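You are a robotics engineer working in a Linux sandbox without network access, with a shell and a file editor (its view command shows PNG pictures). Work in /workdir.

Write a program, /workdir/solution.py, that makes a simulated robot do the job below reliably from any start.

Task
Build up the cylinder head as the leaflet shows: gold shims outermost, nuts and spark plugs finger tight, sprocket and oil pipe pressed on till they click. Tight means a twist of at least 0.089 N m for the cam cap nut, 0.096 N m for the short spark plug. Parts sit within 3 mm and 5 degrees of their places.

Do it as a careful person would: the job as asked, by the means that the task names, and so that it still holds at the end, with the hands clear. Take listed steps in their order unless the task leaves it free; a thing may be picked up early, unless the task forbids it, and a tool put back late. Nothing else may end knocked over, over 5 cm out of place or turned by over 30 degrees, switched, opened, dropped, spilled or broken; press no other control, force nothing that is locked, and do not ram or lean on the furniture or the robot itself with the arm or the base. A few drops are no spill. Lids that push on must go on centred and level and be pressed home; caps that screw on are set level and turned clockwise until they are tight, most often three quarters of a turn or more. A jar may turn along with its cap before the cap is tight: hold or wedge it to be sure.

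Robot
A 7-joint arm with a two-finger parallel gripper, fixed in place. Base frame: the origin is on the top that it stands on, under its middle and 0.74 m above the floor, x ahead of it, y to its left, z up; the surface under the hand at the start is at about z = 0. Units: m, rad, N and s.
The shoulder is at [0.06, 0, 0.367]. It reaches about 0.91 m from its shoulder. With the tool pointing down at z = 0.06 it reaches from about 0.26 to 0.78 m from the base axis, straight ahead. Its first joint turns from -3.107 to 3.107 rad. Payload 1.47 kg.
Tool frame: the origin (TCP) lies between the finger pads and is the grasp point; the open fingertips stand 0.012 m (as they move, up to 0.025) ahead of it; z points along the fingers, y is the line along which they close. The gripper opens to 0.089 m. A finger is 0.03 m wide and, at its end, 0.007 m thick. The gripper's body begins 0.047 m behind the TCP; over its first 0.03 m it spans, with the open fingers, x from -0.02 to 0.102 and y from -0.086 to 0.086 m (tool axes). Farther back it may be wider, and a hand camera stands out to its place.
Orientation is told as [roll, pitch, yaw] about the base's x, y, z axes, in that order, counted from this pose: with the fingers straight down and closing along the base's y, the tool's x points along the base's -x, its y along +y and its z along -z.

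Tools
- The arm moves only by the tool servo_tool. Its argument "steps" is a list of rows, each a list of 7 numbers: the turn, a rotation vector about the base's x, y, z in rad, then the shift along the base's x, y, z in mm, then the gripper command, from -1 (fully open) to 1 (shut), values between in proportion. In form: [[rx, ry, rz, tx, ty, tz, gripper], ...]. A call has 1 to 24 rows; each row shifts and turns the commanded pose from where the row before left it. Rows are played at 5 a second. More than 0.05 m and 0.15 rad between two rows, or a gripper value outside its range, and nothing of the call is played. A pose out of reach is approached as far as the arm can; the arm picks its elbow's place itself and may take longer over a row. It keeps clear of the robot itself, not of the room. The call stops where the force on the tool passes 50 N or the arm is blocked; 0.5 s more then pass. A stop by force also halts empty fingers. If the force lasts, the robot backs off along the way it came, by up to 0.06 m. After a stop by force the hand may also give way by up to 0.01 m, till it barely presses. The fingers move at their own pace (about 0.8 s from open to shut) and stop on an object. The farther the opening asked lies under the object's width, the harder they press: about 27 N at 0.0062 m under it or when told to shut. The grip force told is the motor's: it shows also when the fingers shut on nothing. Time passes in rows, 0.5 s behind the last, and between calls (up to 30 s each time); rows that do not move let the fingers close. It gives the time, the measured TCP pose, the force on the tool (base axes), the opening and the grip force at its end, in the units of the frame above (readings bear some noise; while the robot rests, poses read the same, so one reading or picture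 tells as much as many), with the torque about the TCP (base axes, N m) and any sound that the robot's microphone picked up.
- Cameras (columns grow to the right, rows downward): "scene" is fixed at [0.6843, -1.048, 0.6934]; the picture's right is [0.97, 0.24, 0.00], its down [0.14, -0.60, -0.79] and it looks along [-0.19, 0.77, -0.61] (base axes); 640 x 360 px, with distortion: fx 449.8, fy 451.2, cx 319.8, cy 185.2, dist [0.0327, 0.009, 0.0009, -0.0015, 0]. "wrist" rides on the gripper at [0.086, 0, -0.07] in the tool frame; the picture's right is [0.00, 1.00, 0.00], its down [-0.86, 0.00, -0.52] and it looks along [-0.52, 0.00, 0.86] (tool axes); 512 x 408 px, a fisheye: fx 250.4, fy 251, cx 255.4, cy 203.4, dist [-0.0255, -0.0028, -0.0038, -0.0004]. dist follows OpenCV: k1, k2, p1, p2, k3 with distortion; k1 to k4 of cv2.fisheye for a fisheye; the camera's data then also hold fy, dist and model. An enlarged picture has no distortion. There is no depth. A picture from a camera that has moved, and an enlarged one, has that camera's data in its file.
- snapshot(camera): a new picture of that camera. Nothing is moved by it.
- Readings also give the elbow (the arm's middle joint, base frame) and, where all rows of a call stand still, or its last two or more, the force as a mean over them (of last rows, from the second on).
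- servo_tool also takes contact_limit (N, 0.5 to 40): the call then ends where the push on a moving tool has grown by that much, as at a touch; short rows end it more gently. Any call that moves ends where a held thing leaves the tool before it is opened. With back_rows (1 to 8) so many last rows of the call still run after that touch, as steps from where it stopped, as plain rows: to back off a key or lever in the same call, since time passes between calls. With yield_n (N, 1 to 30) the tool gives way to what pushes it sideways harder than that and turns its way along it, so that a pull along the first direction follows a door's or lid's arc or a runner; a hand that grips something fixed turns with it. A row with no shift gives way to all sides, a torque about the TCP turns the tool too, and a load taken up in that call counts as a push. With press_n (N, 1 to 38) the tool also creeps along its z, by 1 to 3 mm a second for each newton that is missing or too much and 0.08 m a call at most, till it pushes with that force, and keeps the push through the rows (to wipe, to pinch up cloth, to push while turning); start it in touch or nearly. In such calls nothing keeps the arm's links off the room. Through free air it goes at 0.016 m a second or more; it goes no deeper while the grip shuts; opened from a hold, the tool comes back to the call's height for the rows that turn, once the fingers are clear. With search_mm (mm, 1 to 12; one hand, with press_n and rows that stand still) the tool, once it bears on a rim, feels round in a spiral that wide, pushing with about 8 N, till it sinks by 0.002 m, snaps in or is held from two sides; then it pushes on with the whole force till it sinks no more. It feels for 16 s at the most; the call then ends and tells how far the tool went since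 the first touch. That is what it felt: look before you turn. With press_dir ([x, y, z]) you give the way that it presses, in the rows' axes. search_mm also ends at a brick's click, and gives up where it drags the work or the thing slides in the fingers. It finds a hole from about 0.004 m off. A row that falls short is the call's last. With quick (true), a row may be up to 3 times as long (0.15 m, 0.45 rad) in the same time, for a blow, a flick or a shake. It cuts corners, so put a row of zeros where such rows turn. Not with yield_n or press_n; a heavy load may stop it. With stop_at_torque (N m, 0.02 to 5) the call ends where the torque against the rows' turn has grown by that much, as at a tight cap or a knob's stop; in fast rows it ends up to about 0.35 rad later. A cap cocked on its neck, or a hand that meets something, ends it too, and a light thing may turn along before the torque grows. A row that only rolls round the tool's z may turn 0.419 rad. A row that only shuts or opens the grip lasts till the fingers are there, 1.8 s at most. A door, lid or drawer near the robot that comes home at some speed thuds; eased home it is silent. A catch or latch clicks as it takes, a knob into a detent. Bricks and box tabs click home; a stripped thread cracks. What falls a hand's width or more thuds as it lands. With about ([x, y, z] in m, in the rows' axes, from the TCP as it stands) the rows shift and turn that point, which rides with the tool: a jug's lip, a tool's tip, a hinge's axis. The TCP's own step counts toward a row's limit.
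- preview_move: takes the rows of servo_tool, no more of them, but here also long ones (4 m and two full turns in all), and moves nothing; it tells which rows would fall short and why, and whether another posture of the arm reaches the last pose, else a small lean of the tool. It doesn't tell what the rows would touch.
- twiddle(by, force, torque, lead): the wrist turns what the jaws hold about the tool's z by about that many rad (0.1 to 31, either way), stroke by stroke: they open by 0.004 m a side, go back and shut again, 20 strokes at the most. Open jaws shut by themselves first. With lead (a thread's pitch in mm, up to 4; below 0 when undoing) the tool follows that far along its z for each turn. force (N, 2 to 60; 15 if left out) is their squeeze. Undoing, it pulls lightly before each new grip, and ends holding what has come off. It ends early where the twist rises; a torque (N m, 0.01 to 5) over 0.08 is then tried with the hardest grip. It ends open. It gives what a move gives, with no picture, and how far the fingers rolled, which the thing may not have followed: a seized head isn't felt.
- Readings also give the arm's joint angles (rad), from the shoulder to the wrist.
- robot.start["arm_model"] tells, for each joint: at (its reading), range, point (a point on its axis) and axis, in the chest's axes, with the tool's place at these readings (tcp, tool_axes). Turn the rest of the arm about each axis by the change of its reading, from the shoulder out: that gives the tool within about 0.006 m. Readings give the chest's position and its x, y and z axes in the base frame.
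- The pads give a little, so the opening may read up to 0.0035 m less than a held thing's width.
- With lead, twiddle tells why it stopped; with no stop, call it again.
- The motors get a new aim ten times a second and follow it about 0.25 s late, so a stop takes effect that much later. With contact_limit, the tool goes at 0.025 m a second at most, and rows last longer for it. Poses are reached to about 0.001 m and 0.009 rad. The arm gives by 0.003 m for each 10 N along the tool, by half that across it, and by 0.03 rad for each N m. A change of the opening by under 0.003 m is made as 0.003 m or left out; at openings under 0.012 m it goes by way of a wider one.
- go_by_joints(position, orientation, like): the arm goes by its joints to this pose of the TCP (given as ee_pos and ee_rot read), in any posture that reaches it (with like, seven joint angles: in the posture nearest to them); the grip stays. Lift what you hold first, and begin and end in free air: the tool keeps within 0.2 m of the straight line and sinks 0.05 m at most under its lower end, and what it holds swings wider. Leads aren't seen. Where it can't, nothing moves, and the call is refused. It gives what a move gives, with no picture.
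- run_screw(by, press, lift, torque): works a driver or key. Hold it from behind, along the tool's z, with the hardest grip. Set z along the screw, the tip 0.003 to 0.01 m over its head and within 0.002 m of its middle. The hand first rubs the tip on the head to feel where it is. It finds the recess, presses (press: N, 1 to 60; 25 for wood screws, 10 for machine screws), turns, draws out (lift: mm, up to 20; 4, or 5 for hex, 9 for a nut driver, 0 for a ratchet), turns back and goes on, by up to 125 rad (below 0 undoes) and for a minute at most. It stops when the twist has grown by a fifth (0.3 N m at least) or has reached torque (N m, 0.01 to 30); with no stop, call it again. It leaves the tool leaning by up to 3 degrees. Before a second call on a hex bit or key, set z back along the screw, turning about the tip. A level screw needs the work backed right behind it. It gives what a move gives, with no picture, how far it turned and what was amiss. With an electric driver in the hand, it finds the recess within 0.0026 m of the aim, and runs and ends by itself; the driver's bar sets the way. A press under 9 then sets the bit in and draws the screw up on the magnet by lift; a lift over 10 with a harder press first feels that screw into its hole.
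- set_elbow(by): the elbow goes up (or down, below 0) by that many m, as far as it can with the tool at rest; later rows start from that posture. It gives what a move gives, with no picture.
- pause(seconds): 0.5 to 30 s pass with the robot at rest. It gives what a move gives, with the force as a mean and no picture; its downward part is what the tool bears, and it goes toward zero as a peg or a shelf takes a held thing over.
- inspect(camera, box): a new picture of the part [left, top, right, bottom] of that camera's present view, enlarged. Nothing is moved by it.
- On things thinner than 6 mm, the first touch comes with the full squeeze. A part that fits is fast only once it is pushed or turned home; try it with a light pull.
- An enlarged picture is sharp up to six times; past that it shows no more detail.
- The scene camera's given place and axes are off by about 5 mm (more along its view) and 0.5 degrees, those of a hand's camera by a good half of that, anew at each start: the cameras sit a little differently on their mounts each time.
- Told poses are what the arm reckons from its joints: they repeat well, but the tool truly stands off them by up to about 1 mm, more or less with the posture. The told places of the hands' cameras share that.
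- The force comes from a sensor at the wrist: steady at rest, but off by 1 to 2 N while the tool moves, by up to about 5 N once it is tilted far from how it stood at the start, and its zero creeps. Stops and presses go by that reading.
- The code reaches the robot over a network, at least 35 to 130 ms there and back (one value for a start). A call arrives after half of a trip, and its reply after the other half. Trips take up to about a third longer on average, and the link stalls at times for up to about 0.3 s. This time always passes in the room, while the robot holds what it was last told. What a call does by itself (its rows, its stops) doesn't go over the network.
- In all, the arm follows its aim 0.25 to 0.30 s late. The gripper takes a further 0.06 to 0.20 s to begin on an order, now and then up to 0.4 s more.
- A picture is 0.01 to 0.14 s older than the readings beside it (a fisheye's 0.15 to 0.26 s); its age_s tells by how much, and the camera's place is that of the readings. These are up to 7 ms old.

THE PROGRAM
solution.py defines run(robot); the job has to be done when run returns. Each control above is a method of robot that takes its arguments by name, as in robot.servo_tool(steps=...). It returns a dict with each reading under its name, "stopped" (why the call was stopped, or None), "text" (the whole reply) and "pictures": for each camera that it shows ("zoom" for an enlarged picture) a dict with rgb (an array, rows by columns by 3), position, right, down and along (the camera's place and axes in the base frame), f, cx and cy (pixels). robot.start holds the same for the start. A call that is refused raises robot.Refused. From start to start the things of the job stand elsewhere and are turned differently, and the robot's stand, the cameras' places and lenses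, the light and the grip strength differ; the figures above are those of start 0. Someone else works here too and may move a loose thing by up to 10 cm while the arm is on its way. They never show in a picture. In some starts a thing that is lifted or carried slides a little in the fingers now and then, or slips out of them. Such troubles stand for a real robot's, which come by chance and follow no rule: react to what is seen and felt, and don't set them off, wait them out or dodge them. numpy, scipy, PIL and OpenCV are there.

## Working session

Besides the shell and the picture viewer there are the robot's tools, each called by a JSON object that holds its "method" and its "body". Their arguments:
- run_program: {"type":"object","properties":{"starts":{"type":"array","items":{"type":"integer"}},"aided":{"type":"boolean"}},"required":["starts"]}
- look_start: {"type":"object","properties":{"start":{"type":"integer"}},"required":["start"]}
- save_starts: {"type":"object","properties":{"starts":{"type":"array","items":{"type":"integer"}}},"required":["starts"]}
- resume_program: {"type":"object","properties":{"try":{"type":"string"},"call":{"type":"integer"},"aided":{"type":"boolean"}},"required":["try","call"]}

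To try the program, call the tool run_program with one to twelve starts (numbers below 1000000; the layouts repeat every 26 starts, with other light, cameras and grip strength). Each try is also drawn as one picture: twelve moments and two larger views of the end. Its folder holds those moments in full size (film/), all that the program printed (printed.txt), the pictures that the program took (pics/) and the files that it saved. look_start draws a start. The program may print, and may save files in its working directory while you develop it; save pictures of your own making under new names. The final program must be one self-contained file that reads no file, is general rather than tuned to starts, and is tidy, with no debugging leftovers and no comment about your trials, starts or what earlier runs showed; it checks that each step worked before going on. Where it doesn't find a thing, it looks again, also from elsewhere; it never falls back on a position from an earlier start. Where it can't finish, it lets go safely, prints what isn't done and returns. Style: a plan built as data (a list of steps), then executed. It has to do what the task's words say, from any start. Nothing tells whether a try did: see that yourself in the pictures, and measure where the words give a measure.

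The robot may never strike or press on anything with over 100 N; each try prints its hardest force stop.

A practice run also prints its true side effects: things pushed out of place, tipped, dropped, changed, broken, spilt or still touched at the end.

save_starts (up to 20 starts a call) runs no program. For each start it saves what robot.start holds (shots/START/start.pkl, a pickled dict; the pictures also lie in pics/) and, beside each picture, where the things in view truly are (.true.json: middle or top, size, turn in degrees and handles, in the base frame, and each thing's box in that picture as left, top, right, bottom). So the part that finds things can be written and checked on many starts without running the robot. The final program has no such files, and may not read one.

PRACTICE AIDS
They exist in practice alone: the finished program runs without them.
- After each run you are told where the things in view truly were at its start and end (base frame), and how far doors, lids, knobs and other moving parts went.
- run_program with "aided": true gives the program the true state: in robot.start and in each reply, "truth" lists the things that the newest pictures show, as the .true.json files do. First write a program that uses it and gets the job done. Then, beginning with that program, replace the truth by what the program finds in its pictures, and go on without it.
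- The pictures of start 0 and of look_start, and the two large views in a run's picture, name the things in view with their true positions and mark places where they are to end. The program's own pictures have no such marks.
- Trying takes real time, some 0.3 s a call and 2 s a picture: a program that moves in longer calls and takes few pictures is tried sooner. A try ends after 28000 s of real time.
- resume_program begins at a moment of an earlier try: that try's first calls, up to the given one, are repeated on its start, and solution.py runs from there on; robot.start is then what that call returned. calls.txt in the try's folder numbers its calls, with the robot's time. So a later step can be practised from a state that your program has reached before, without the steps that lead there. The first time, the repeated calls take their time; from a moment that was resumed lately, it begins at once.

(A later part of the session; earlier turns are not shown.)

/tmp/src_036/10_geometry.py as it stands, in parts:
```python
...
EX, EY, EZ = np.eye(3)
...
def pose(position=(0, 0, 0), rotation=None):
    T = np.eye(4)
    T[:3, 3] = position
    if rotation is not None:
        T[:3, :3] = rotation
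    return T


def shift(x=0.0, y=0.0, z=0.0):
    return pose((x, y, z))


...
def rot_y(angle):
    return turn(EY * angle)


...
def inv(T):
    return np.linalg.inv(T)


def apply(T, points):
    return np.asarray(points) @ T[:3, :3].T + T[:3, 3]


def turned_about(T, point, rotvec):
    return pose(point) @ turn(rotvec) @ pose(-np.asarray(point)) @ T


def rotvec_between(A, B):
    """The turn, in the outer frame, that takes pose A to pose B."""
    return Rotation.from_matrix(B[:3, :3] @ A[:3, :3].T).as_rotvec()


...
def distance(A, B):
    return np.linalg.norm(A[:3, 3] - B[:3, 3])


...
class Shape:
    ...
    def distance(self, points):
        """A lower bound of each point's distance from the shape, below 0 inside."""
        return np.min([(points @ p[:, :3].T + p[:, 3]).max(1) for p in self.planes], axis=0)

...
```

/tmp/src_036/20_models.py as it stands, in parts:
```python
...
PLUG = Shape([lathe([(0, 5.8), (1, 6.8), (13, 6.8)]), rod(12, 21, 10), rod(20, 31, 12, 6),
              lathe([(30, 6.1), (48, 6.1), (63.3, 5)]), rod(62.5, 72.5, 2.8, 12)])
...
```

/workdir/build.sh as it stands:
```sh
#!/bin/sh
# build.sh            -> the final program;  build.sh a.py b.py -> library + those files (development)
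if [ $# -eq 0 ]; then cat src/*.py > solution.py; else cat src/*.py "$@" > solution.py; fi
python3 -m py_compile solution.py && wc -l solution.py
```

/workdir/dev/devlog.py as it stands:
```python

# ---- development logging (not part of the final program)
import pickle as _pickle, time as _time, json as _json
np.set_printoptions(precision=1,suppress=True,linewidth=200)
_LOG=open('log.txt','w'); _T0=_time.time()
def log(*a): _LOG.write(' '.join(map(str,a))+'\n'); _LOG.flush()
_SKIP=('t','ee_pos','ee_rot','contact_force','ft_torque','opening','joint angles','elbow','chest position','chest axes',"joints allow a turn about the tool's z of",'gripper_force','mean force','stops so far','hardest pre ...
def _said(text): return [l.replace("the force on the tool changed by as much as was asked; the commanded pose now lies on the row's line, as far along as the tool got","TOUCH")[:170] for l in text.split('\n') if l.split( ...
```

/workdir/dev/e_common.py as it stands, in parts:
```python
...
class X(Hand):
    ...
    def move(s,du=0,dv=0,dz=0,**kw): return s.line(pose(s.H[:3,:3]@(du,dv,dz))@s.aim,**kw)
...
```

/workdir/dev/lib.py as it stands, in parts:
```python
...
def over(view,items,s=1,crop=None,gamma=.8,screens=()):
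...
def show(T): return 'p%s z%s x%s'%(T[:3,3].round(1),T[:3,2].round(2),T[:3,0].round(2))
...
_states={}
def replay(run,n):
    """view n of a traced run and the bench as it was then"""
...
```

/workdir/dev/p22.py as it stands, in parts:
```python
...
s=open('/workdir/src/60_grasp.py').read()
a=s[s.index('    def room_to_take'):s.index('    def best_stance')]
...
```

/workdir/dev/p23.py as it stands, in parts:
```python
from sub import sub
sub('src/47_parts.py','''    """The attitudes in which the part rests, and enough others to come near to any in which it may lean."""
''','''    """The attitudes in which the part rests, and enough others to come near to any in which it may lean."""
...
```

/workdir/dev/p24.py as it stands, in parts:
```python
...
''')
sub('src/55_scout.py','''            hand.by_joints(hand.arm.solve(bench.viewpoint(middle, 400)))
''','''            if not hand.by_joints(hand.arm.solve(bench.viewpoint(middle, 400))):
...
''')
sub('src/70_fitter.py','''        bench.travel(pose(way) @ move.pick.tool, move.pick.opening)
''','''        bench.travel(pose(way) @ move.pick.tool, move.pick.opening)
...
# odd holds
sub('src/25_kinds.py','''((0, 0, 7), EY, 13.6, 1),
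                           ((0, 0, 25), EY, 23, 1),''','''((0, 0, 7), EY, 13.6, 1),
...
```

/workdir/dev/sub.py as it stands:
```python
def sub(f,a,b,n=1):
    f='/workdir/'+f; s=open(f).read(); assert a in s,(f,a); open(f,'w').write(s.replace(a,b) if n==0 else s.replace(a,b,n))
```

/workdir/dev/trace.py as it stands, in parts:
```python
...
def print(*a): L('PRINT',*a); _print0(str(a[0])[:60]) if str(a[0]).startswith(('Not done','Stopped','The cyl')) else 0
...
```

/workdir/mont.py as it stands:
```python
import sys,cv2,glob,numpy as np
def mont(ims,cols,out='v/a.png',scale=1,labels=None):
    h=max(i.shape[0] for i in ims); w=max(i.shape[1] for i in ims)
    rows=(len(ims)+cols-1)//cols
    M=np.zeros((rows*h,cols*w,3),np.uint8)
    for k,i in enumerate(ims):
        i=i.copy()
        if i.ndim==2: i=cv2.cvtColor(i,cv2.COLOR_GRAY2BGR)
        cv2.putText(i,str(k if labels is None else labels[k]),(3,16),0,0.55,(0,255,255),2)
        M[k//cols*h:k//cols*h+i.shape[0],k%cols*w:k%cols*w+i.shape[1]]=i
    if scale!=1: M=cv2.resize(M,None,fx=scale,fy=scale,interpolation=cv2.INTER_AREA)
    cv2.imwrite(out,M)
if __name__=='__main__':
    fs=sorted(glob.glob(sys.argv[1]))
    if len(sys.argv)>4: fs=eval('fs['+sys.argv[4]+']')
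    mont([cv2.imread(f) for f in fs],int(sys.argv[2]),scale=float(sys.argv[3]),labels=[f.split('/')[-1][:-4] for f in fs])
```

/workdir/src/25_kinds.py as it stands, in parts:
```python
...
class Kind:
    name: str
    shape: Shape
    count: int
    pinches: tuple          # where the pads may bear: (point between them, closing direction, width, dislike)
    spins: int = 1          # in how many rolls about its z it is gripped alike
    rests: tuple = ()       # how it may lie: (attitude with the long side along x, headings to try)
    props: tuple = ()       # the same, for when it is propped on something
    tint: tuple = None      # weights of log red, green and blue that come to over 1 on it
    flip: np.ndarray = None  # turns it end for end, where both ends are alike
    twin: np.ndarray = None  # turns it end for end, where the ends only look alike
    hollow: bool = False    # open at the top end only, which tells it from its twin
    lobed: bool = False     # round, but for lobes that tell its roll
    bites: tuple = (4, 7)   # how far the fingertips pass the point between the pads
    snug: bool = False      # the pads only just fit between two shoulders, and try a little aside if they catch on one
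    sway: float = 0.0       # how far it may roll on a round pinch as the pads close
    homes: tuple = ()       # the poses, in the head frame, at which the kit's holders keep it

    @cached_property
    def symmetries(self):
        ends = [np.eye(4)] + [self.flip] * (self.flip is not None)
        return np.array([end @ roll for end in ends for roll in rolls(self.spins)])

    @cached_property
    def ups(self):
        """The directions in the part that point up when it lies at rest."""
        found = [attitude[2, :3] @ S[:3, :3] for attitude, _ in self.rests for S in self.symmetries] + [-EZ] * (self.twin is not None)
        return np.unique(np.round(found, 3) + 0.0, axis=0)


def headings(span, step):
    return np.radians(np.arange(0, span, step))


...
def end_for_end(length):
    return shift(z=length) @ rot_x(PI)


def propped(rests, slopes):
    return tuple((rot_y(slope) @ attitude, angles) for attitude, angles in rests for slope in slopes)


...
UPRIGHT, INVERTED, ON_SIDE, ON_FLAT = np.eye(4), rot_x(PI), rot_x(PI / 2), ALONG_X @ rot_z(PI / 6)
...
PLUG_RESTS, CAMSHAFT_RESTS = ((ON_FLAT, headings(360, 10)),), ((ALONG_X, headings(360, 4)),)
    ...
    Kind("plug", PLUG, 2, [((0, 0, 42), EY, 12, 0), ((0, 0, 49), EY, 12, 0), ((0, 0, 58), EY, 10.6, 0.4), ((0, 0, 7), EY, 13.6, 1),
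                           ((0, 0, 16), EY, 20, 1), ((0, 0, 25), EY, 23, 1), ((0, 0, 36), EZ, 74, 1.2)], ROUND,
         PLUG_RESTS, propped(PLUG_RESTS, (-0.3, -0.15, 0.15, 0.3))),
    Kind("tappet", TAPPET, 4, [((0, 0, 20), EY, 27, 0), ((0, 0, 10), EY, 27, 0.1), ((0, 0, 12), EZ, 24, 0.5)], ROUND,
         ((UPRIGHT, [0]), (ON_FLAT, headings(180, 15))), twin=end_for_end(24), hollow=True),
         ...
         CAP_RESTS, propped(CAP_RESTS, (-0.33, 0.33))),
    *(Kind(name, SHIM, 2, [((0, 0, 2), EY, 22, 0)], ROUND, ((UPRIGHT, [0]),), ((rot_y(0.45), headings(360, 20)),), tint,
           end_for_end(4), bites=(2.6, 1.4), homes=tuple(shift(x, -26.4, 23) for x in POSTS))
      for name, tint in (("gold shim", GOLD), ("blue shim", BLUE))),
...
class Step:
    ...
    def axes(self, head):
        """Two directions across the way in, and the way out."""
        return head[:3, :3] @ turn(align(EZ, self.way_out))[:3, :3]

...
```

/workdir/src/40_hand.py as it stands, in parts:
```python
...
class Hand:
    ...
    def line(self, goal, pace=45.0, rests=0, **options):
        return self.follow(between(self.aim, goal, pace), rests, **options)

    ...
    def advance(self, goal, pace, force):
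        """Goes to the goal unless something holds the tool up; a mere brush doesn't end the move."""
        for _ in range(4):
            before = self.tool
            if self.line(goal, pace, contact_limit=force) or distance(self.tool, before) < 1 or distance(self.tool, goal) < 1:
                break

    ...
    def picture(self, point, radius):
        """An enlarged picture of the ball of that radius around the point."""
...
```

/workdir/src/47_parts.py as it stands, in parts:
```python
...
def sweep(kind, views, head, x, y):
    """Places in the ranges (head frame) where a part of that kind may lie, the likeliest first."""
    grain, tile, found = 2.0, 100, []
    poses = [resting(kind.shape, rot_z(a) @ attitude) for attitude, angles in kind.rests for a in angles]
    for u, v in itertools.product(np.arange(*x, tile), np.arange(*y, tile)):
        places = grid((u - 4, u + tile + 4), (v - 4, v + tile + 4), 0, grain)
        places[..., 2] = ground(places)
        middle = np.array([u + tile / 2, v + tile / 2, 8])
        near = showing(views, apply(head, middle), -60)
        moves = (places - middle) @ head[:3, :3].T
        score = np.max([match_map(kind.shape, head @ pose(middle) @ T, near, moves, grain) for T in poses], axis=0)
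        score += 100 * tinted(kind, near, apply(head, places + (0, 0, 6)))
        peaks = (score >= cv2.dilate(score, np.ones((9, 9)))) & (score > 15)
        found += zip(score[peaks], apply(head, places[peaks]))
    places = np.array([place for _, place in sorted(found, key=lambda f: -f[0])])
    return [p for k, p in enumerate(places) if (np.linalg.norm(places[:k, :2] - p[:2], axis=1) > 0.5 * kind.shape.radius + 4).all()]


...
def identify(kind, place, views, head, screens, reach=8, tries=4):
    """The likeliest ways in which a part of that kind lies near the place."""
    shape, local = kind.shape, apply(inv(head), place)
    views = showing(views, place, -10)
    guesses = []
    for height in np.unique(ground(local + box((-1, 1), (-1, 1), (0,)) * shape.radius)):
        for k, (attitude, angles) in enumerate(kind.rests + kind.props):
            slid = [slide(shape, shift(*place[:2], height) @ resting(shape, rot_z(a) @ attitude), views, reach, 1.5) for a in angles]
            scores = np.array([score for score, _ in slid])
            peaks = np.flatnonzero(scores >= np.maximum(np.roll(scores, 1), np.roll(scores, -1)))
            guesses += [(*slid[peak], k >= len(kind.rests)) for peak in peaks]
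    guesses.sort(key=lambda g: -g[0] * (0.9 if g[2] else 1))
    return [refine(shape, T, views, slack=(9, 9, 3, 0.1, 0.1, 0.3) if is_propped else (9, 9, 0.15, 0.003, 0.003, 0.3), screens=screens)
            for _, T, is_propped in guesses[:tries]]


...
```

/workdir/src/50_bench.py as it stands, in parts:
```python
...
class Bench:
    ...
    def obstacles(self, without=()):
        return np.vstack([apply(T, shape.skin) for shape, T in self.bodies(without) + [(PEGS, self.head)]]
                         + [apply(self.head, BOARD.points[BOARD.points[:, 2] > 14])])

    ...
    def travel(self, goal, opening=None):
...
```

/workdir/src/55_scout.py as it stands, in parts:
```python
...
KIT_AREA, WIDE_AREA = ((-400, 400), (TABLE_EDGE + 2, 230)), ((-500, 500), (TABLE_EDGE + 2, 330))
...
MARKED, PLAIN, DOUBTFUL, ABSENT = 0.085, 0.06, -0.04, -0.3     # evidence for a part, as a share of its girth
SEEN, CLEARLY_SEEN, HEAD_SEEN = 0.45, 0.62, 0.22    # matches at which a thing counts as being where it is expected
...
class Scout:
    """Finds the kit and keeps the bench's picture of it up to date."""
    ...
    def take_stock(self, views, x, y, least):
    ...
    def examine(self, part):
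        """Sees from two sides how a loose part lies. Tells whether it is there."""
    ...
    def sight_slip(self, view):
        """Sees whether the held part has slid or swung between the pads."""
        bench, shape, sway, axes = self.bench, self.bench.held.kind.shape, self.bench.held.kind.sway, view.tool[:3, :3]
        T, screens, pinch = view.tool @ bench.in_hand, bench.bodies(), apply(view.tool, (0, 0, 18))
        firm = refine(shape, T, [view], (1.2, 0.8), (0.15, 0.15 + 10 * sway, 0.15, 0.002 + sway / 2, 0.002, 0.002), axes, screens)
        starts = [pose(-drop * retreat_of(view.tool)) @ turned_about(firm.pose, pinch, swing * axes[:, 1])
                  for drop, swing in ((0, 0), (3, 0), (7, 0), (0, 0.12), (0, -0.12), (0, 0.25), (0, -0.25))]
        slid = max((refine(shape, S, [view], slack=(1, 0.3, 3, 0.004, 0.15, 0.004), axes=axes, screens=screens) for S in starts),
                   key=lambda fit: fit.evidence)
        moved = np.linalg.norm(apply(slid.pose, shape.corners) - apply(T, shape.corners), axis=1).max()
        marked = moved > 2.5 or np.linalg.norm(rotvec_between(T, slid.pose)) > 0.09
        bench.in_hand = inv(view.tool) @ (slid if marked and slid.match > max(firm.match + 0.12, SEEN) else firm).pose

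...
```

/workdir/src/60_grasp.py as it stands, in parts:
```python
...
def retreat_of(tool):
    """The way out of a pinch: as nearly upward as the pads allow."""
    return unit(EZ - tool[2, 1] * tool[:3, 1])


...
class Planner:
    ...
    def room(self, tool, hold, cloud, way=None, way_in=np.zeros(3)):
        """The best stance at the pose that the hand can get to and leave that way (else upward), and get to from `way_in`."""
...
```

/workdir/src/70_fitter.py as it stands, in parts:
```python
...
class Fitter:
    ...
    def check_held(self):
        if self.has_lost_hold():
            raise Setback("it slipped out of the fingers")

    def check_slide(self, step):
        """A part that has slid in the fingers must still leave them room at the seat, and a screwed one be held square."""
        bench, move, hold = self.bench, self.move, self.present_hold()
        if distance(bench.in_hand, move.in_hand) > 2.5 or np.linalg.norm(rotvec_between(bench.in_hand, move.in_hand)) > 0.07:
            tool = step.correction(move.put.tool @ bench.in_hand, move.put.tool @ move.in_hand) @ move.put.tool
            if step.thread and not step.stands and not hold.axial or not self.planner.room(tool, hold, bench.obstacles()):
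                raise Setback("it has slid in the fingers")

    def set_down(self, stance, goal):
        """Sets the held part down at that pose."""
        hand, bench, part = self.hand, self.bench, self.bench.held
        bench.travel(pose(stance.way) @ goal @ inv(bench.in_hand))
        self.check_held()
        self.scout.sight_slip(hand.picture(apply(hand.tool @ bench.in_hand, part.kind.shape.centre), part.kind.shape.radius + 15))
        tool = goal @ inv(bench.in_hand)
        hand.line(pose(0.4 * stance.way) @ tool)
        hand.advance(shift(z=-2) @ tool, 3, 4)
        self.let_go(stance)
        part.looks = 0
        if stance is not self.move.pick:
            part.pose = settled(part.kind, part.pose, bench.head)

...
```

View /workdir/v/a.png

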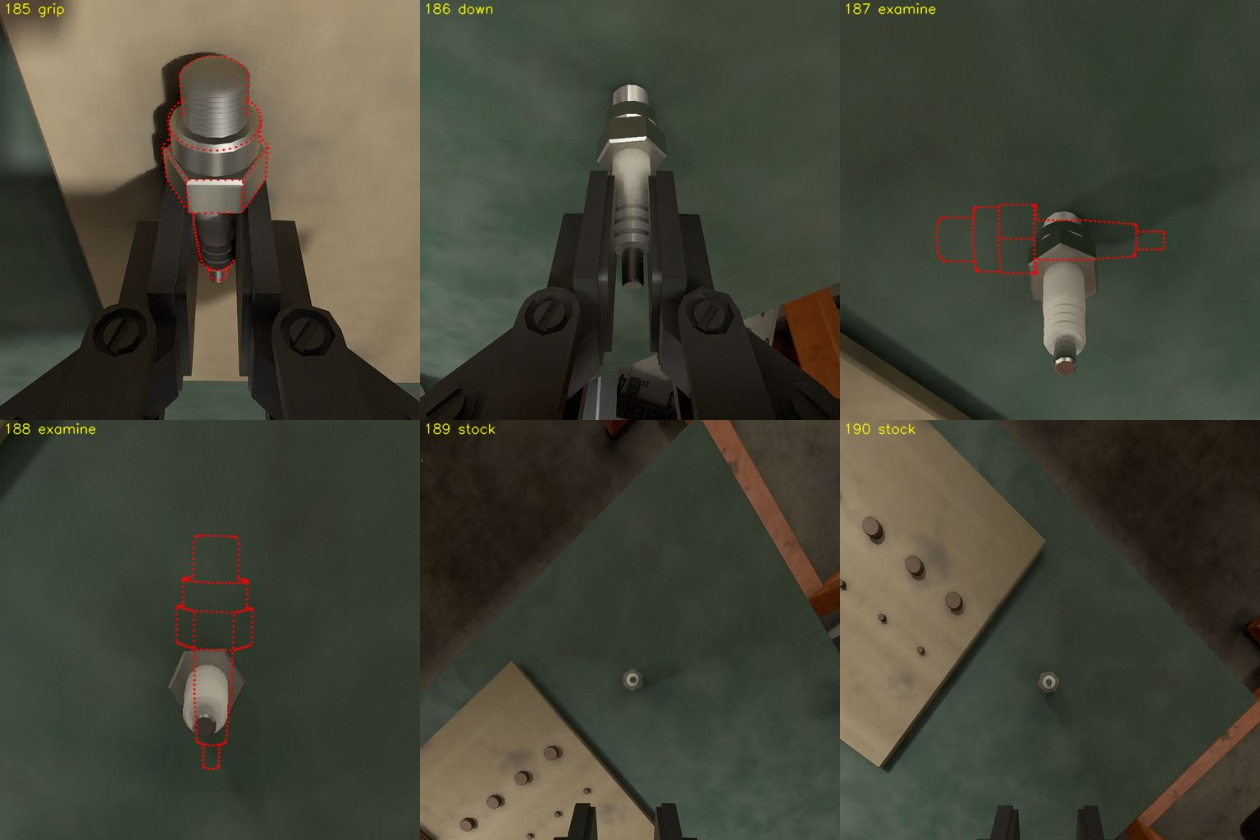

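```bash
cd /workdir; cp -r src /tmp/src_039; cat > dev/p25.py <<'EOF'
from sub import sub
sub('25_kinds', '((0, 0, 16), EY, 20, 1)', '((0, 0, 16), EY, 22, 1)')
sub('25_kinds', '''    props: tuple = ()       # the same, for when it is propped on something
''', '''    props: tuple = ()       # the same, for when it is propped on something
    perches: tuple = ()     # the same, for how it may stand, though too shakily to be put so
''')
sub('25_kinds', 'propped(PLUG_RESTS, (-0.3, -0.15, 0.15, 0.3))),\n    Kind("tappet"', 'propped(PLUG_RESTS, (-0.3, -0.15, 0.15, 0.3)), ((UPRIGHT, headings(60, 20)),)),\n    Kind("tappet"')
sub('25_kinds', '''((rot_y(0.45), headings(360, 20)),), tint,
           end_for_end(4),''', '''((rot_y(0.45), headings(360, 20)),), tint=tint,
           flip=end_for_end(4),''')
sub('47_parts', 'for attitude, angles in kind.rests for a in angles]\n    for u, v', 'for attitude, angles in kind.rests + kind.perches for a in angles]\n    for u, v')
sub('47_parts', 'enumerate(kind.rests + kind.props):', 'enumerate(kind.rests + kind.perches + kind.props):')
sub('47_parts', 'k >= len(kind.rests))', 'k >= len(kind.rests + kind.perches))')
sub('55_scout', '''        starts = [pose(-drop * retreat_of(view.tool)) @ turned_about(firm.pose, pinch, swing * axes[:, 1])
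                  for drop, swing in ((0, 0), (3, 0), (7, 0), (0, 0.12), (0, -0.12), (0, 0.25), (0, -0.25))]
        slid = max((refine(shape, S, [view], slack=(1, 0.3, 3, 0.004, 0.15, 0.004), axes=axes, screens=screens) for S in starts),
                   key=lambda fit: fit.evidence)
''', '''
        def likeliest(slips):
            starts = [pose(-drop * retreat_of(view.tool)) @ turned_about(firm.pose, pinch, swing * axes[:, 1]) for drop, swing in slips]
            return max((refine(shape, S, [view], slack=(1, 0.3, 3, 0.004, 0.15, 0.004), axes=axes, screens=screens) for S in starts),
                       key=lambda fit: fit.evidence)

        slid = likeliest(((0, 0), (3, 0), (7, 0), (0, 0.12), (0, -0.12), (0, 0.25), (0, -0.25)))
        if slid.match < SEEN + 0.05 and np.linalg.norm(apply(T, shape.balance) - pinch) > 10:     # its weight may have swung it far
            swung = likeliest(itertools.product((0, 7), np.arange(-1.8, 1.9, 0.2)))
            slid = swung if swung.match > SEEN + 0.1 else slid
''')
sub('70_fitter', '''        """Sets the held part down at that pose."""
        hand, bench, part = self.hand, self.bench, self.bench.held
        bench.travel(pose(stance.way) @ goal @ inv(bench.in_hand))
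        self.check_held()
        self.scout.sight_slip(hand.picture(apply(hand.tool @ bench.in_hand, part.kind.shape.centre), part.kind.shape.radius + 15))
        tool = goal @ inv(bench.in_hand)
        hand.line(pose(0.4 * stance.way) @ tool)
        hand.advance(shift(z=-2) @ tool, 3, 4)
''', '''        """Sets the held part down at that pose, or, if it has swung far in the fingers, there as it hangs."""
        hand, bench, part, shape = self.hand, self.bench, self.bench.held, self.bench.held.kind.shape
        tool = goal @ inv(bench.in_hand)
        bench.travel(pose(stance.way + 20 * EZ) @ tool)
        self.check_held()
        self.scout.sight_slip(hand.picture(apply(hand.tool @ bench.in_hand, shape.centre), shape.radius + 20))
        if np.linalg.norm(rotvec_between(tool @ bench.in_hand, goal)) < 0.3:
            tool = goal @ inv(bench.in_hand)
        hand.line(pose(stance.way) @ tool, 5, contact_limit=4)
        hand.advance(shift(z=-2) @ tool, 3, 4)
''')
EOF
cat dev/sub.py; cd dev; python3 p25.py; cat > t85.py <<'EOF'
from lib import *
import time
v,b=replay('039_start41',186); s=Scout(b); before=b.in_hand
_r=refine; fits=[]
def refine(*a,**k):
    f=_r(*a,**k); fits.append(f); return f
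t=time.time(); s.sight_slip(v); print(time.time()-t, ' '.join('%.2f/%.0f'%(f.match,f.evidence) for f in fits)); print(rotvec_between(before,b.in_hand), show(v.tool@b.in_hand))
ims=[over(v,[(PLUG,v.tool@b.in_hand)])]
vs=[replay('039_start41',n) for n in (187,188)]; b=vs[0][1]; views=[x[0] for x in vs]
part=[p for p in b.parts if p.kind.name=='plug' and not p.fitted][0]
it=iter(views); b.look=lambda *a,**k: next(it)
print(Scout(b).examine(part), show(part.pose))
ims+= [over(v,[(PLUG,part.pose)]) for v in views]
for rng in (range(189,191),range(191,201)):
    vs=[replay('039_start41',n) for n in rng]; b=vs[0][1]; views=[x[0] for x in vs]; s=Scout(b)
    t=time.time()
    s.take_stock(views,*(WIDE_AREA if len(views)>2 else ((-576,-276),(-170,115))),DOUBTFUL if len(views)>2 else PLAIN)
    print(time.time()-t,[(show(p.pose),apply(inv(b.head),p.centre)) for p in b.parts if not p.fitted])
cv2.imwrite('/workdir/v/a.png',np.hstack([cv2.resize(i,(420,420)) for i in ims]))
EOF
python3 t85.py
```

```text
def sub(f,a,b,n=1):
    f='/workdir/'+f; s=open(f).read(); assert a in s,(f,a); open(f,'w').write(s.replace(a,b) if n==0 else s.replace(a,b,n))
0.2027137279510498 
[ 0. -0.  0.] p[467.4  29.8  52.3] z[-0.71 -0.7  -0.01] x[ 0.36 -0.36 -0.86]
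False p[467.8  29.8  10.4] z[-0.71 -0.7   0.  ] x[ 0.35 -0.36 -0.87]
1.6087322235107422 []
17.881171703338623 [('p[ 85.  699.2   7.2] z[ 0.94 -0.18  0.28] x[ 0.33  0.39 -0.86]', array([261.62, 288.58,  17.29]))]Traceback (most recent call last):
  File "/workdir/dev/p25.py", line 2, in <module>
    sub('25_kinds', '((0, 0, 16), EY, 20, 1)', '((0, 0, 16), EY, 22, 1)')
    ~~~^^^^^^^^^^^^^^^^^^^^^^^^^^^^^^^^^^^^^^^^^^^^^^^^^^^^^^^^^^^^^^^^^^
  File "/workdir/dev/sub.py", line 2, in sub
    f='/workdir/'+f; s=open(f).read(); assert a in s,(f,a); open(f,'w').write(s.replace(a,b) if n==0 else s.replace(a,b,n))
                       ~~~~^^^
FileNotFoundError: [Errno 2] No such file or directory: '/workdir/25_kinds'
```

```bash
cd /workdir/dev; sed -i -E "s/sub\('([0-9]+_[a-z]+)'/sub('src\/\1.py'/" p25.py; python3 p25.py; sed -i 's/^def refine(\*a,\*\*k):/import lib\ndef refine(*a,**k):/; s/^t=time.time(); s.sight_slip/lib.refine=refine\nt=time.time(); s.sight_slip/' t85.py; python3 t85.py
```

```text
1.0978853702545166 0.14/-45 0.16/-42 0.15/-43 0.09/-54 0.20/-30 0.19/-36 0.21/-28 0.13/-49 0.35/-6 0.31/-12 0.28/-17 0.22/-28 0.18/-35 0.13/-41 0.13/-48 0.13/-48 0.09/-55 0.16/-42 0.20/-31 0.16/-32 0.18/-23 0.16/-32 0.27/-16 0.31/-7 0.19/-11 0.27/-6 0.21/-9 0.30/-14 0.37/-5 0.55/26 0.56/27 0.21/-35 0.19/-39 0.17/-38 0.08/-57 0.15/-45 0.09/-54 0.17/-39 0.17/-33 0.26/-17 0.12/-38 0.31/-11 0.36/-4 0.35/-3 0.27/-8 0.31/-5
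[ 0.  -1.4 -0. ] p[438.6   1.6   0.4] z[-0.13 -0.12  0.98] x[-0.26 -0.95 -0.15]
True p[437.8   2.9   0. ] z[-0. -0.  1.] x[0.94 0.35 0.  ]
1.8723571300506592 [('p[438.4   3.6  -0. ] z[ 0. -0.  1.] x[0.94 0.35 0.  ]', array([-427.09,  -31.48,   36.25]))]
18.513159036636353 [('p[437.6   3.    0. ] z[ 0. -0.  1.] x[ 0.94  0.35 -0.  ]', array([-427.72,  -30.67,   36.26]))]
```

```bash
cd /workdir/dev; cat > p26.py <<'EOF'
from sub import sub
sub('src/55_scout.py', 'slid = swung if swung.match > SEEN + 0.1 else slid', 'slid = swung if swung.match > slid.match + 0.15 else slid')
sub('src/70_fitter.py', '''        if distance(bench.in_hand, move.in_hand) > 2.5 or np.linalg.norm(rotvec_between(bench.in_hand, move.in_hand)) > 0.07:
''', '''        swing = np.linalg.norm(rotvec_between(bench.in_hand, move.in_hand))
        if distance(bench.in_hand, move.in_hand) > 2.5 or swing > 0.07:
''')
sub('src/70_fitter.py', '''            if step.thread and not step.stands and not hold.axial or not self.planner.room(tool, hold, bench.obstacles()):
''', '''            if swing > 0.6 or step.thread and not step.stands and not hold.axial or not self.planner.room(tool, hold, bench.obstacles()):
''')
EOF
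python3 p26.py; cat > t86.py <<'EOF'
from lib import *
import lib,os
for d in sorted(glob.glob('/workdir/runs/03[469]_start*')):
    run=os.path.basename(d)
    for f in sorted(glob.glob(d+'/ov/*_seat.jpg')+glob.glob(d+'/ov/*_down.jpg')):
        n=int(os.path.basename(f)[:3])
        try: v,b=replay(run,n)
        except Exception as e: continue
        if b.held is None: continue
        T=v.tool@b.in_hand; sh=b.held.kind.shape
        if np.linalg.norm(apply(T,sh.balance)-apply(v.tool,(0,0,18)))<=10: continue
        fits=[]; _r=refine
        def rf(*a,**k):
            f=_r(*a,**k); fits.append(f); return f
        lib.refine=rf; before=b.in_hand; Scout(b).sight_slip(v); lib.refine=_r
        if len(fits)>8: print(run,n,b.held.kind.name,'%.2f'%max(f.match for f in fits[:8]),'%.2f'%max(fits[8:],key=lambda f:f.evidence).match,rotvec_between(before,b.in_hand),flush=True)
    lib._states.clear()
EOF
time python3 t86.py
```

```text
036_start53 187 plug 0.46 0.44 [-0. -0. -0.]
036_start53 188 plug 0.44 0.44 [-0. -0. -0.]
036_start53 189 plug 0.45 0.45 [-0. -0. -0.]
036_start68 76 plug 0.49 0.49 [0. 0. 0.]
039_start41 186 plug 0.21 0.56 [ 0.  -1.4 -0. ]
039_start51 177 plug 0.48 0.48 [-0.  0.  0.]
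039_start51 178 plug 0.48 0.46 [ 0.  0. -0.]
real	2m35.363s
user	2m17.548s
sys	0m1.617s
```

```bash
cd /workdir; ./build.sh dev/devlog.py dev/trace.py; df -h /workdir | tail -1; du -sh runs
```

```text
2476 solution.py
/dev/vda        252G  6.5G   75G   8% /
5.0G	runs
```

{"method": "run_program", "body": {"starts": [110,111,112,114,116,118,121,122]}}

```text
start 110: the program ran to its end; ended at 2248 s after 944 calls; force stops 0; side effects: none; picture: runs/040_start110/film.png
truly, at the start (base frame, m): bucket tappet middle [0.498, -0.037, 0.013], turned -156.0 degrees; gold valve shim middle [0.385, 0.025, 0.025], turned 90.0 degrees; bucket tappet middle [0.342, 0.117, 0.027], turned -100.0 degrees; blue valve shim middle [0.385, 0.072, 0.025], turned 90.0 degrees; bucket tappet middle [0.502, 0.099, 0.012], turned 74.0 degrees; blue valve shim middle [0.385, 0.166, 0.025], turned 90.0 degrees; bucket tappet middle [0.231, 0.163, 0.027], turned -119.0 degrees; gold valve shim middle [0.385, 0.119, 0.025], turned 90.0 degrees; twin camshaft middle [0.227, 0.349, 0.075], turned -69.0 degrees; cam bearing cap middle [0.224, -0.056, 0.01], turned -95.0 degrees; cam bearing cap middle [0.144, 0.346, 0.01], turned 173.0 degrees; thrust spacer middle [0.355, 0.555, 0.035], turned -180.0 degrees; cam cap nut middle [0.272, 0.069, 0.022], turned 5.0 degrees; cam cap nut middle [0.325, 0.072, 0.022], turned 90.0 degrees; cam cap nut middle [0.495, 0.371, 0.007], turned 88.0 degrees; cam cap nut middle [0.175, 0.043, 0.007], turned -89.0 degrees
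truly, at the end (base frame, m): bucket tappet middle [0.357, 0.408, 0.075], turned 43.0 degrees; bucket tappet middle [0.358, 0.352, 0.075], turned 123.0 degrees; bucket tappet middle [0.358, 0.252, 0.075], turned -14.0 degrees; blue valve shim middle [0.358, 0.353, 0.088], turned -45.0 degrees; bucket tappet middle [0.358, 0.308, 0.075], turned -71.0 degrees; twin camshaft middle [0.358, 0.348, 0.103], turned 0.0 degrees; cam bearing cap middle [0.358, 0.28, 0.112], turned -90.0 degrees; cam bearing cap middle [0.357, 0.38, 0.112], turned 90.0 degrees; thrust spacer middle [0.357, 0.439, 0.102], turned 0.0 degrees; cam cap nut middle [0.335, 0.28, 0.125], turned 87.0 degrees; cam cap nut middle [0.381, 0.281, 0.125], turned -152.0 degrees; cam cap nut middle [0.38, 0.381, 0.125], turned -92.0 degrees; cam cap nut middle [0.334, 0.38, 0.125], turned -1.0 degrees; cam sprocket middle [0.357, 0.451, 0.103], turned 0.0 degrees; copper oil pipe middle [0.323, 0.33, 0.095], turned 90.0 degrees; short spark plug middle [0.422, 0.281, 0.085], turned -114.0 degrees
The cylinder head is built up.

start 111: the program ran to its end; ended at 2060 s after 799 calls; force stops 0; side effects: none; picture: runs/040_start111/film.png
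truly, at the start (base frame, m): bucket tappet middle [0.486, 0.278, 0.027], turned -92.0 degrees; gold valve shim middle [0.675, 0.385, 0.025], turned 180.0 degrees; bucket tappet middle [0.405, 0.271, 0.027], turned -92.0 degrees; blue valve shim middle [0.628, 0.385, 0.025], turned 180.0 degrees; bucket tappet middle [0.643, 0.457, 0.027], turned 143.0 degrees; blue valve shim middle [0.534, 0.385, 0.025], turned 180.0 degrees; bucket tappet middle [0.321, 0.274, 0.027], turned -140.0 degrees; gold valve shim middle [0.581, 0.385, 0.025], turned 180.0 degrees; twin camshaft middle [0.352, 0.227, 0.075], turned -3.0 degrees; cam bearing cap middle [0.663, 0.208, 0.025], turned 86.0 degrees; cam bearing cap middle [0.603, 0.244, 0.025], turned 91.0 degrees; thrust spacer middle [0.145, 0.355, 0.035], turned -90.0 degrees; cam cap nut middle [0.722, 0.265, 0.007], turned 103.0 degrees; cam cap nut middle [0.731, 0.3, 0.007], turned -35.0 degrees; cam cap nut middle [0.52, 0.461, 0.022], turned -20.0 degrees; cam cap nut middle [0.237, 0.175, 0.007], turned -56.0 degrees
truly, at the end (base frame, m): bucket tappet middle [0.448, 0.357, 0.075], turned 178.0 degrees; bucket tappet middle [0.292, 0.358, 0.075], turned -19.0 degrees; bucket tappet middle [0.392, 0.357, 0.075], turned 95.0 degrees; bucket tappet middle [0.348, 0.357, 0.075], turned 129.0 degrees; twin camshaft middle [0.351, 0.358, 0.103], turned 90.0 degrees; cam bearing cap middle [0.32, 0.358, 0.112], turned 0.0 degrees; cam bearing cap middle [0.419, 0.358, 0.112], turned 0.0 degrees; thrust spacer middle [0.261, 0.358, 0.102], turned -90.0 degrees; cam cap nut middle [0.32, 0.335, 0.125], turned -33.0 degrees; cam cap nut middle [0.32, 0.381, 0.125], turned 104.0 degrees; cam cap nut middle [0.42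, 0.38, 0.125], turned 30.0 degrees; cam cap nut middle [0.42, 0.334, 0.125], turned -33.0 degrees; cam sprocket middle [0.248, 0.358, 0.103], turned -89.0 degrees; copper oil pipe middle [0.37, 0.322, 0.095], turned 180.0 degrees; short spark plug middle [0.32, 0.422, 0.085], turned 22.0 degrees; short spark plug middle [0.42, 0.421, 0.085], turned 70.0 degrees
The cylinder head is built up.

start 112: the program ran to its end; ended at 1868 s after 711 calls; force stops 0; side effects: none; picture: runs/040_start112/film.png
truly, at the start (base frame, m): bucket tappet middle [0.648, -0.184, 0.027], turned -144.0 degrees; gold valve shim middle [0.75, -0.064, 0.025], turned 135.0 degrees; bucket tappet middle [0.71, 0.165, 0.013], turned -133.0 degrees; blue valve shim middle [0.716, -0.03, 0.025], turned 135.0 degrees; bucket tappet middle [0.809, 0.066, 0.013], turned 131.0 degrees; blue valve shim middle [0.65, 0.036, 0.025], turned 135.0 degrees; bucket tappet middle [0.626, 0.242, 0.014], turned 137.0 degrees; gold valve shim middle [0.683, 0.003, 0.025], turned 135.0 degrees; twin camshaft middle [0.409, 0.053, 0.075], turned -28.0 degrees; cam bearing cap middle [0.53, -0.096, 0.025], turned -34.0 degrees; cam bearing cap middle [0.51, -0.019, 0.025], turned -44.0 degrees; thrust spacer middle [0.354, 0.29, 0.035], turned -135.0 degrees; cam cap nut middle [0.697, -0.146, 0.022], turned 63.0 degrees; cam cap nut middle [0.769, -0.127, 0.007], turned 39.0 degrees; cam cap nut middle [0.614, -0.109, 0.022], turned -36.0 degrees; cam cap nut middle [0.38, 0.116, 0.022], turned 4.0 degrees
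truly, at the end (base frame, m): bucket tappet middle [0.569, 0.077, 0.075], turned -174.0 degrees; gold valve shim middle [0.57, 0.078, 0.088], turned 90.0 degrees; bucket tappet middle [0.499, 0.148, 0.075], turned 75.0 degrees; bucket tappet middle [0.459, 0.188, 0.075], turned 28.0 degrees; blue valve shim middle [0.499, 0.149, 0.088], turned 90.0 degrees; bucket tappet middle [0.53, 0.117, 0.075], turned -2.0 degrees; twin camshaft middle [0.501, 0.146, 0.103], turned 45.0 degrees; cam bearing cap middle [0.549, 0.097, 0.112], turned -45.0 degrees; cam bearing cap middle [0.479, 0.168, 0.112], turned -45.0 degrees; thrust spacer middle [0.437, 0.21, 0.102], turned 45.0 degrees; cam cap nut middle [0.566, 0.114, 0.125], turned 40.0 degrees; cam cap nut middle [0.463, 0.152, 0.125], turned 177.0 degrees; cam cap nut middle [0.495, 0.184, 0.125], turned 74.0 degrees; cam cap nut middle [0.533, 0.081, 0.125], turned -5.0 degrees; cam sprocket middle [0.429, 0.219, 0.103], turned 44.0 degrees; copper oil pipe middle [0.49, 0.108, 0.095], turned -45.0 degrees
The cylinder head is built up.

start 114: the simulator could not run this start; take another

start 116: the program ran to its end; ended at 1581 s after 569 calls; force stops 0; side effects: none; picture: runs/040_start116/film.png
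truly, at the start (base frame, m): bucket tappet middle [0.513, -0.306, 0.027], turned -94.0 degrees; gold valve shim middle [0.361, -0.325, 0.025], turned 45.0 degrees; bucket tappet middle [0.412, -0.336, 0.027], turned 136.0 degrees; blue valve shim middle [0.394, -0.292, 0.025], turned 45.0 degrees; bucket tappet middle [0.372, -0.407, 0.012], turned 157.0 degrees; blue valve shim middle [0.46, -0.226, 0.025], turned 45.0 degrees; bucket tappet middle [0.392, -0.135, 0.027], turned 7.0 degrees; gold valve shim middle [0.427, -0.259, 0.025], turned 45.0 degrees; twin camshaft middle [0.478, 0.015, 0.075], turned -45.0 degrees; cam bearing cap middle [0.36, -0.187, 0.025], turned -92.0 degrees; cam bearing cap middle [0.431, 0.001, 0.025], turned -127.0 degrees; thrust spacer middle [0.714, 0.07, 0.035], turned 135.0 degrees; cam cap nut middle [0.297, -0.287, 0.022], turned 99.0 degrees; cam cap nut middle [0.266, -0.272, 0.022], turned 81.0 degrees; cam cap nut middle [0.23, -0.23, 0.022], turned -43.0 degrees; cam cap nut middle [0.373, -0.042, 0.022], turned -40.0 degrees
truly, at the end (base frame, m): bucket tappet middle [0.502, -0.146, 0.075], turned -19.0 degrees; bucket tappet middle [0.541, -0.106, 0.075], turned -136.0 degrees; bucket tappet middle [0.572, -0.075, 0.075], turned 141.0 degrees; blue valve shim middle [0.572, -0.075, 0.088], turned 90.0 degrees; twin camshaft middle [0.569, -0.078, 0.103], turned -45.0 degrees; cam bearing cap middle [0.592, -0.055, 0.112], turned 45.0 degrees; cam bearing cap middle [0.521, -0.126, 0.112], turned -134.0 degrees; thrust spacer middle [0.634, -0.014, 0.102], turned -46.0 degrees; cam cap nut middle [0.576, -0.039, 0.125], turned 162.0 degrees; cam cap nut middle [0.608, -0.071, 0.125], turned -137.0 degrees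; cam cap nut middle [0.538, -0.142, 0.125], turned 89.0 degrees; cam cap nut middle [0.505, -0.11, 0.125], turned 28.0 degrees; cam sprocket middle [0.642, -0.005, 0.103], turned -46.0 degrees; copper oil pipe middle [0.532, -0.066, 0.095], turned 45.0 degrees; short spark plug middle [0.637, -0.1, 0.085], turned -145.0 degrees; short spark plug middle [0.567, -0.171, 0.085], turned 144.0 degrees
The cylinder head is built up.

start 118: the program ran to its end; ended at 1040 s after 301 calls; force stops 0; side effects: none; picture: runs/040_start118/film.png
truly, at the start (base frame, m): bucket tappet middle [0.311, 0.124, 0.013], turned 90.0 degrees; gold valve shim middle [0.535, 0.025, 0.025], turned 90.0 degrees; bucket tappet middle [0.574, -0.028, 0.012], turned -156.0 degrees; blue valve shim middle [0.535, 0.072, 0.025], turned 90.0 degrees; bucket tappet middle [0.65, 0.285, 0.012], turned 171.0 degrees; blue valve shim middle [0.535, 0.166, 0.025], turned 90.0 degrees; bucket tappet middle [0.347, 0.345, 0.027], turned 10.0 degrees; gold valve shim middle [0.535, 0.119, 0.025], turned 90.0 degrees; twin camshaft middle [0.377, 0.349, 0.075], turned -1.0 degrees; cam bearing cap middle [0.477, 0.173, 0.025], turned -31.0 degrees; cam bearing cap middle [0.393, 0.16, 0.025], turned 135.0 degrees; thrust spacer middle [0.505, 0.555, 0.035], turned -180.0 degrees; cam cap nut middle [0.498, 0.064, 0.022], turned 143.0 degrees; cam cap nut middle [0.47, -0.001, 0.022], turned 96.0 degrees; cam cap nut middle [0.653, 0.181, 0.007], turned -88.0 degrees; cam cap nut middle [0.346, 0.438, 0.022], turned -108.0 degrees
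truly, at the end (base frame, m): bucket tappet middle [0.508, 0.408, 0.075], turned -40.0 degrees; gold valve shim middle [0.508, 0.252, 0.088], turned 180.0 degrees; bucket tappet middle [0.508, 0.352, 0.075], turned -172.0 degrees; blue valve shim middle [0.508, 0.307, 0.088], turned 157.0 degrees; bucket tappet middle [0.508, 0.252, 0.075], turned 94.0 degrees; blue valve shim middle [0.53, 0.205, 0.017], turned 99.0 degrees; bucket tappet middle [0.508, 0.308, 0.075], turned -97.0 degrees; gold valve shim middle [0.535, 0.119, 0.025], turned 90.0 degrees; twin camshaft middle [0.377, 0.349, 0.075], turned -1.0 degrees; cam bearing cap middle [0.477, 0.173, 0.025], turned -31.0 degrees; cam bearing cap middle [0.393, 0.16, 0.025], turned 135.0 degrees; thrust spacer middle [0.505, 0.555, 0.035], turned -180.0 degrees; cam cap nut middle [0.498, 0.064, 0.022], turned 143.0 degrees; cam cap nut middle [0.47, -0.001, 0.022], turned 96.0 degrees; cam cap nut middle [0.653, 0.181, 0.007], turned -88.0 degrees; cam sprocket middle [0.505, 0.62, 0.048], turned 0.0 degrees
Stopped: too many tries came to nothing.
Not done: blue shim at (22, 0); gold shim at (78, 0); camsha

start 121: the program ran to its end; ended at 1750 s after 644 calls; force stops 0; side effects: none; picture: runs/040_start121/film.png
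truly, at the start (base frame, m): bucket tappet middle [0.194, -0.502, 0.027], turned -55.0 degrees; gold valve shim middle [0.385, -0.675, 0.025], turned 90.0 degrees; bucket tappet middle [0.452, -0.507, 0.027], turned -34.0 degrees; blue valve shim middle [0.385, -0.628, 0.025], turned 90.0 degrees; bucket tappet middle [0.508, -0.406, 0.013], turned 89.0 degrees; blue valve shim middle [0.385, -0.534, 0.025], turned 90.0 degrees; bucket tappet middle [0.501, -0.508, 0.012], turned -57.0 degrees; gold valve shim middle [0.385, -0.581, 0.025], turned 90.0 degrees; twin camshaft middle [0.227, -0.351, 0.075], turned -102.0 degrees; cam bearing cap middle [0.189, -0.591, 0.02], turned 73.0 degrees; cam bearing cap middle [0.275, -0.541, 0.025], turned -146.0 degrees; thrust spacer middle [0.355, -0.145, 0.035], turned -180.0 degrees; cam cap nut middle [0.348, -0.68, 0.022], turned 94.0 degrees; cam cap nut middle [0.299, -0.69, 0.022], turned -26.0 degrees; cam cap nut middle [0.484, -0.669, 0.022], turned -25.0 degrees; cam cap nut middle [0.248, -0.228, 0.022], turned -172.0 degrees
truly, at the end (base frame, m): bucket tappet middle [0.358, -0.448, 0.075], turned -68.0 degrees; bucket tappet middle [0.358, -0.392, 0.075], turned -52.0 degrees; bucket tappet middle [0.358, -0.292, 0.075], turned 23.0 degrees; bucket tappet middle [0.358, -0.348, 0.075], turned -128.0 degrees; twin camshaft middle [0.358, -0.351, 0.103], turned 0.0 degrees; cam bearing cap middle [0.358, -0.32, 0.112], turned 90.0 degrees; cam bearing cap middle [0.358, -0.419, 0.112], turned -90.0 degrees; thrust spacer middle [0.358, -0.261, 0.102], turned -180.0 degrees; cam cap nut middle [0.335, -0.32, 0.125], turned 179.0 degrees; cam cap nut middle [0.381, -0.42, 0.125], turned 44.0 degrees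; cam cap nut middle [0.381, -0.32, 0.125], turned 60.0 degrees; cam cap nut middle [0.335, -0.42, 0.125], turned -78.0 degrees; cam sprocket middle [0.358, -0.248, 0.103], turned 0.0 degrees; copper oil pipe middle [0.323, -0.37, 0.095], turned 90.0 degrees; short spark plug middle [0.422, -0.42, 0.085], turned -101.0 degrees; short spark plug middle [0.422, -0.32, 0.085], turned -145.0 degrees
The cylinder head is built up.

start 122: the program ran to its end; ended at 1929 s after 626 calls; force stops 0; side effects: none; picture: runs/040_start122/film.png
truly, at the start (base frame, m): bucket tappet middle [0.478, -0.674, 0.027], turned 21.0 degrees; gold valve shim middle [0.385, -0.675, 0.025], turned 90.0 degrees; bucket tappet middle [0.273, -0.6, 0.027], turned 68.0 degrees; blue valve shim middle [0.385, -0.628, 0.025], turned 90.0 degrees; bucket tappet middle [0.3, -0.514, 0.027], turned -180.0 degrees; blue valve shim middle [0.385, -0.534, 0.025], turned 90.0 degrees; bucket tappet middle [0.501, -0.366, 0.012], turned -167.0 degrees; gold valve shim middle [0.385, -0.581, 0.025], turned 90.0 degrees; twin camshaft middle [0.227, -0.351, 0.075], turned -90.0 degrees; cam bearing cap middle [0.165, -0.685, 0.019], turned -76.0 degrees; cam bearing cap middle [0.207, -0.512, 0.025], turned 169.0 degrees; thrust spacer middle [0.355, -0.145, 0.035], turned -180.0 degrees; cam cap nut middle [0.279, -0.688, 0.022], turned -150.0 degrees; cam cap nut middle [0.356, -0.745, 0.007], turned -116.0 degrees; cam cap nut middle [0.212, -0.615, 0.022], turned 156.0 degrees; cam cap nut middle [0.501, -0.467, 0.007], turned -136.0 degrees
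truly, at the end (base frame, m): bucket tappet middle [0.358, -0.448, 0.075], turned 53.0 degrees; bucket tappet middle [0.358, -0.348, 0.075], turned 163.0 degrees; bucket tappet middle [0.358, -0.392, 0.075], turned -95.0 degrees; twin camshaft middle [0.358, -0.352, 0.103], turned 180.0 degrees; cam bearing cap middle [0.359, -0.319, 0.112], turned -90.0 degrees; cam bearing cap middle [0.359, -0.42, 0.112], turned 90.0 degrees; thrust spacer middle [0.355, -0.145, 0.035], turned 0.0 degrees; cam cap nut middle [0.381, -0.42, 0.125], turned -61.0 degrees; cam cap nut middle [0.381, -0.32, 0.125], turned -76.0 degrees; cam cap nut middle [0.271, -0.415, 0.022], turned -16.0 degrees; cam cap nut middle [0.335, -0.42, 0.125], turned -93.0 degrees; cam sprocket middle [0.355, -0.08, 0.048], turned 0.0 degrees; copper oil pipe middle [0.26, -0.12, 0.047], turned 90.0 degrees; short spark plug middle [0.262, -0.203, 0.025], turned -97.0 degrees; short spark plug middle [0.468, -0.2, 0.025], turned -126.0 degrees; finned head casting middle [0.378, -0.37, 0.071], turned 90.0 degrees
Stopped: too many tries came to nothing.
Not done: nut at (50, 23); spacer at (108, 0); sprocket at (
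```

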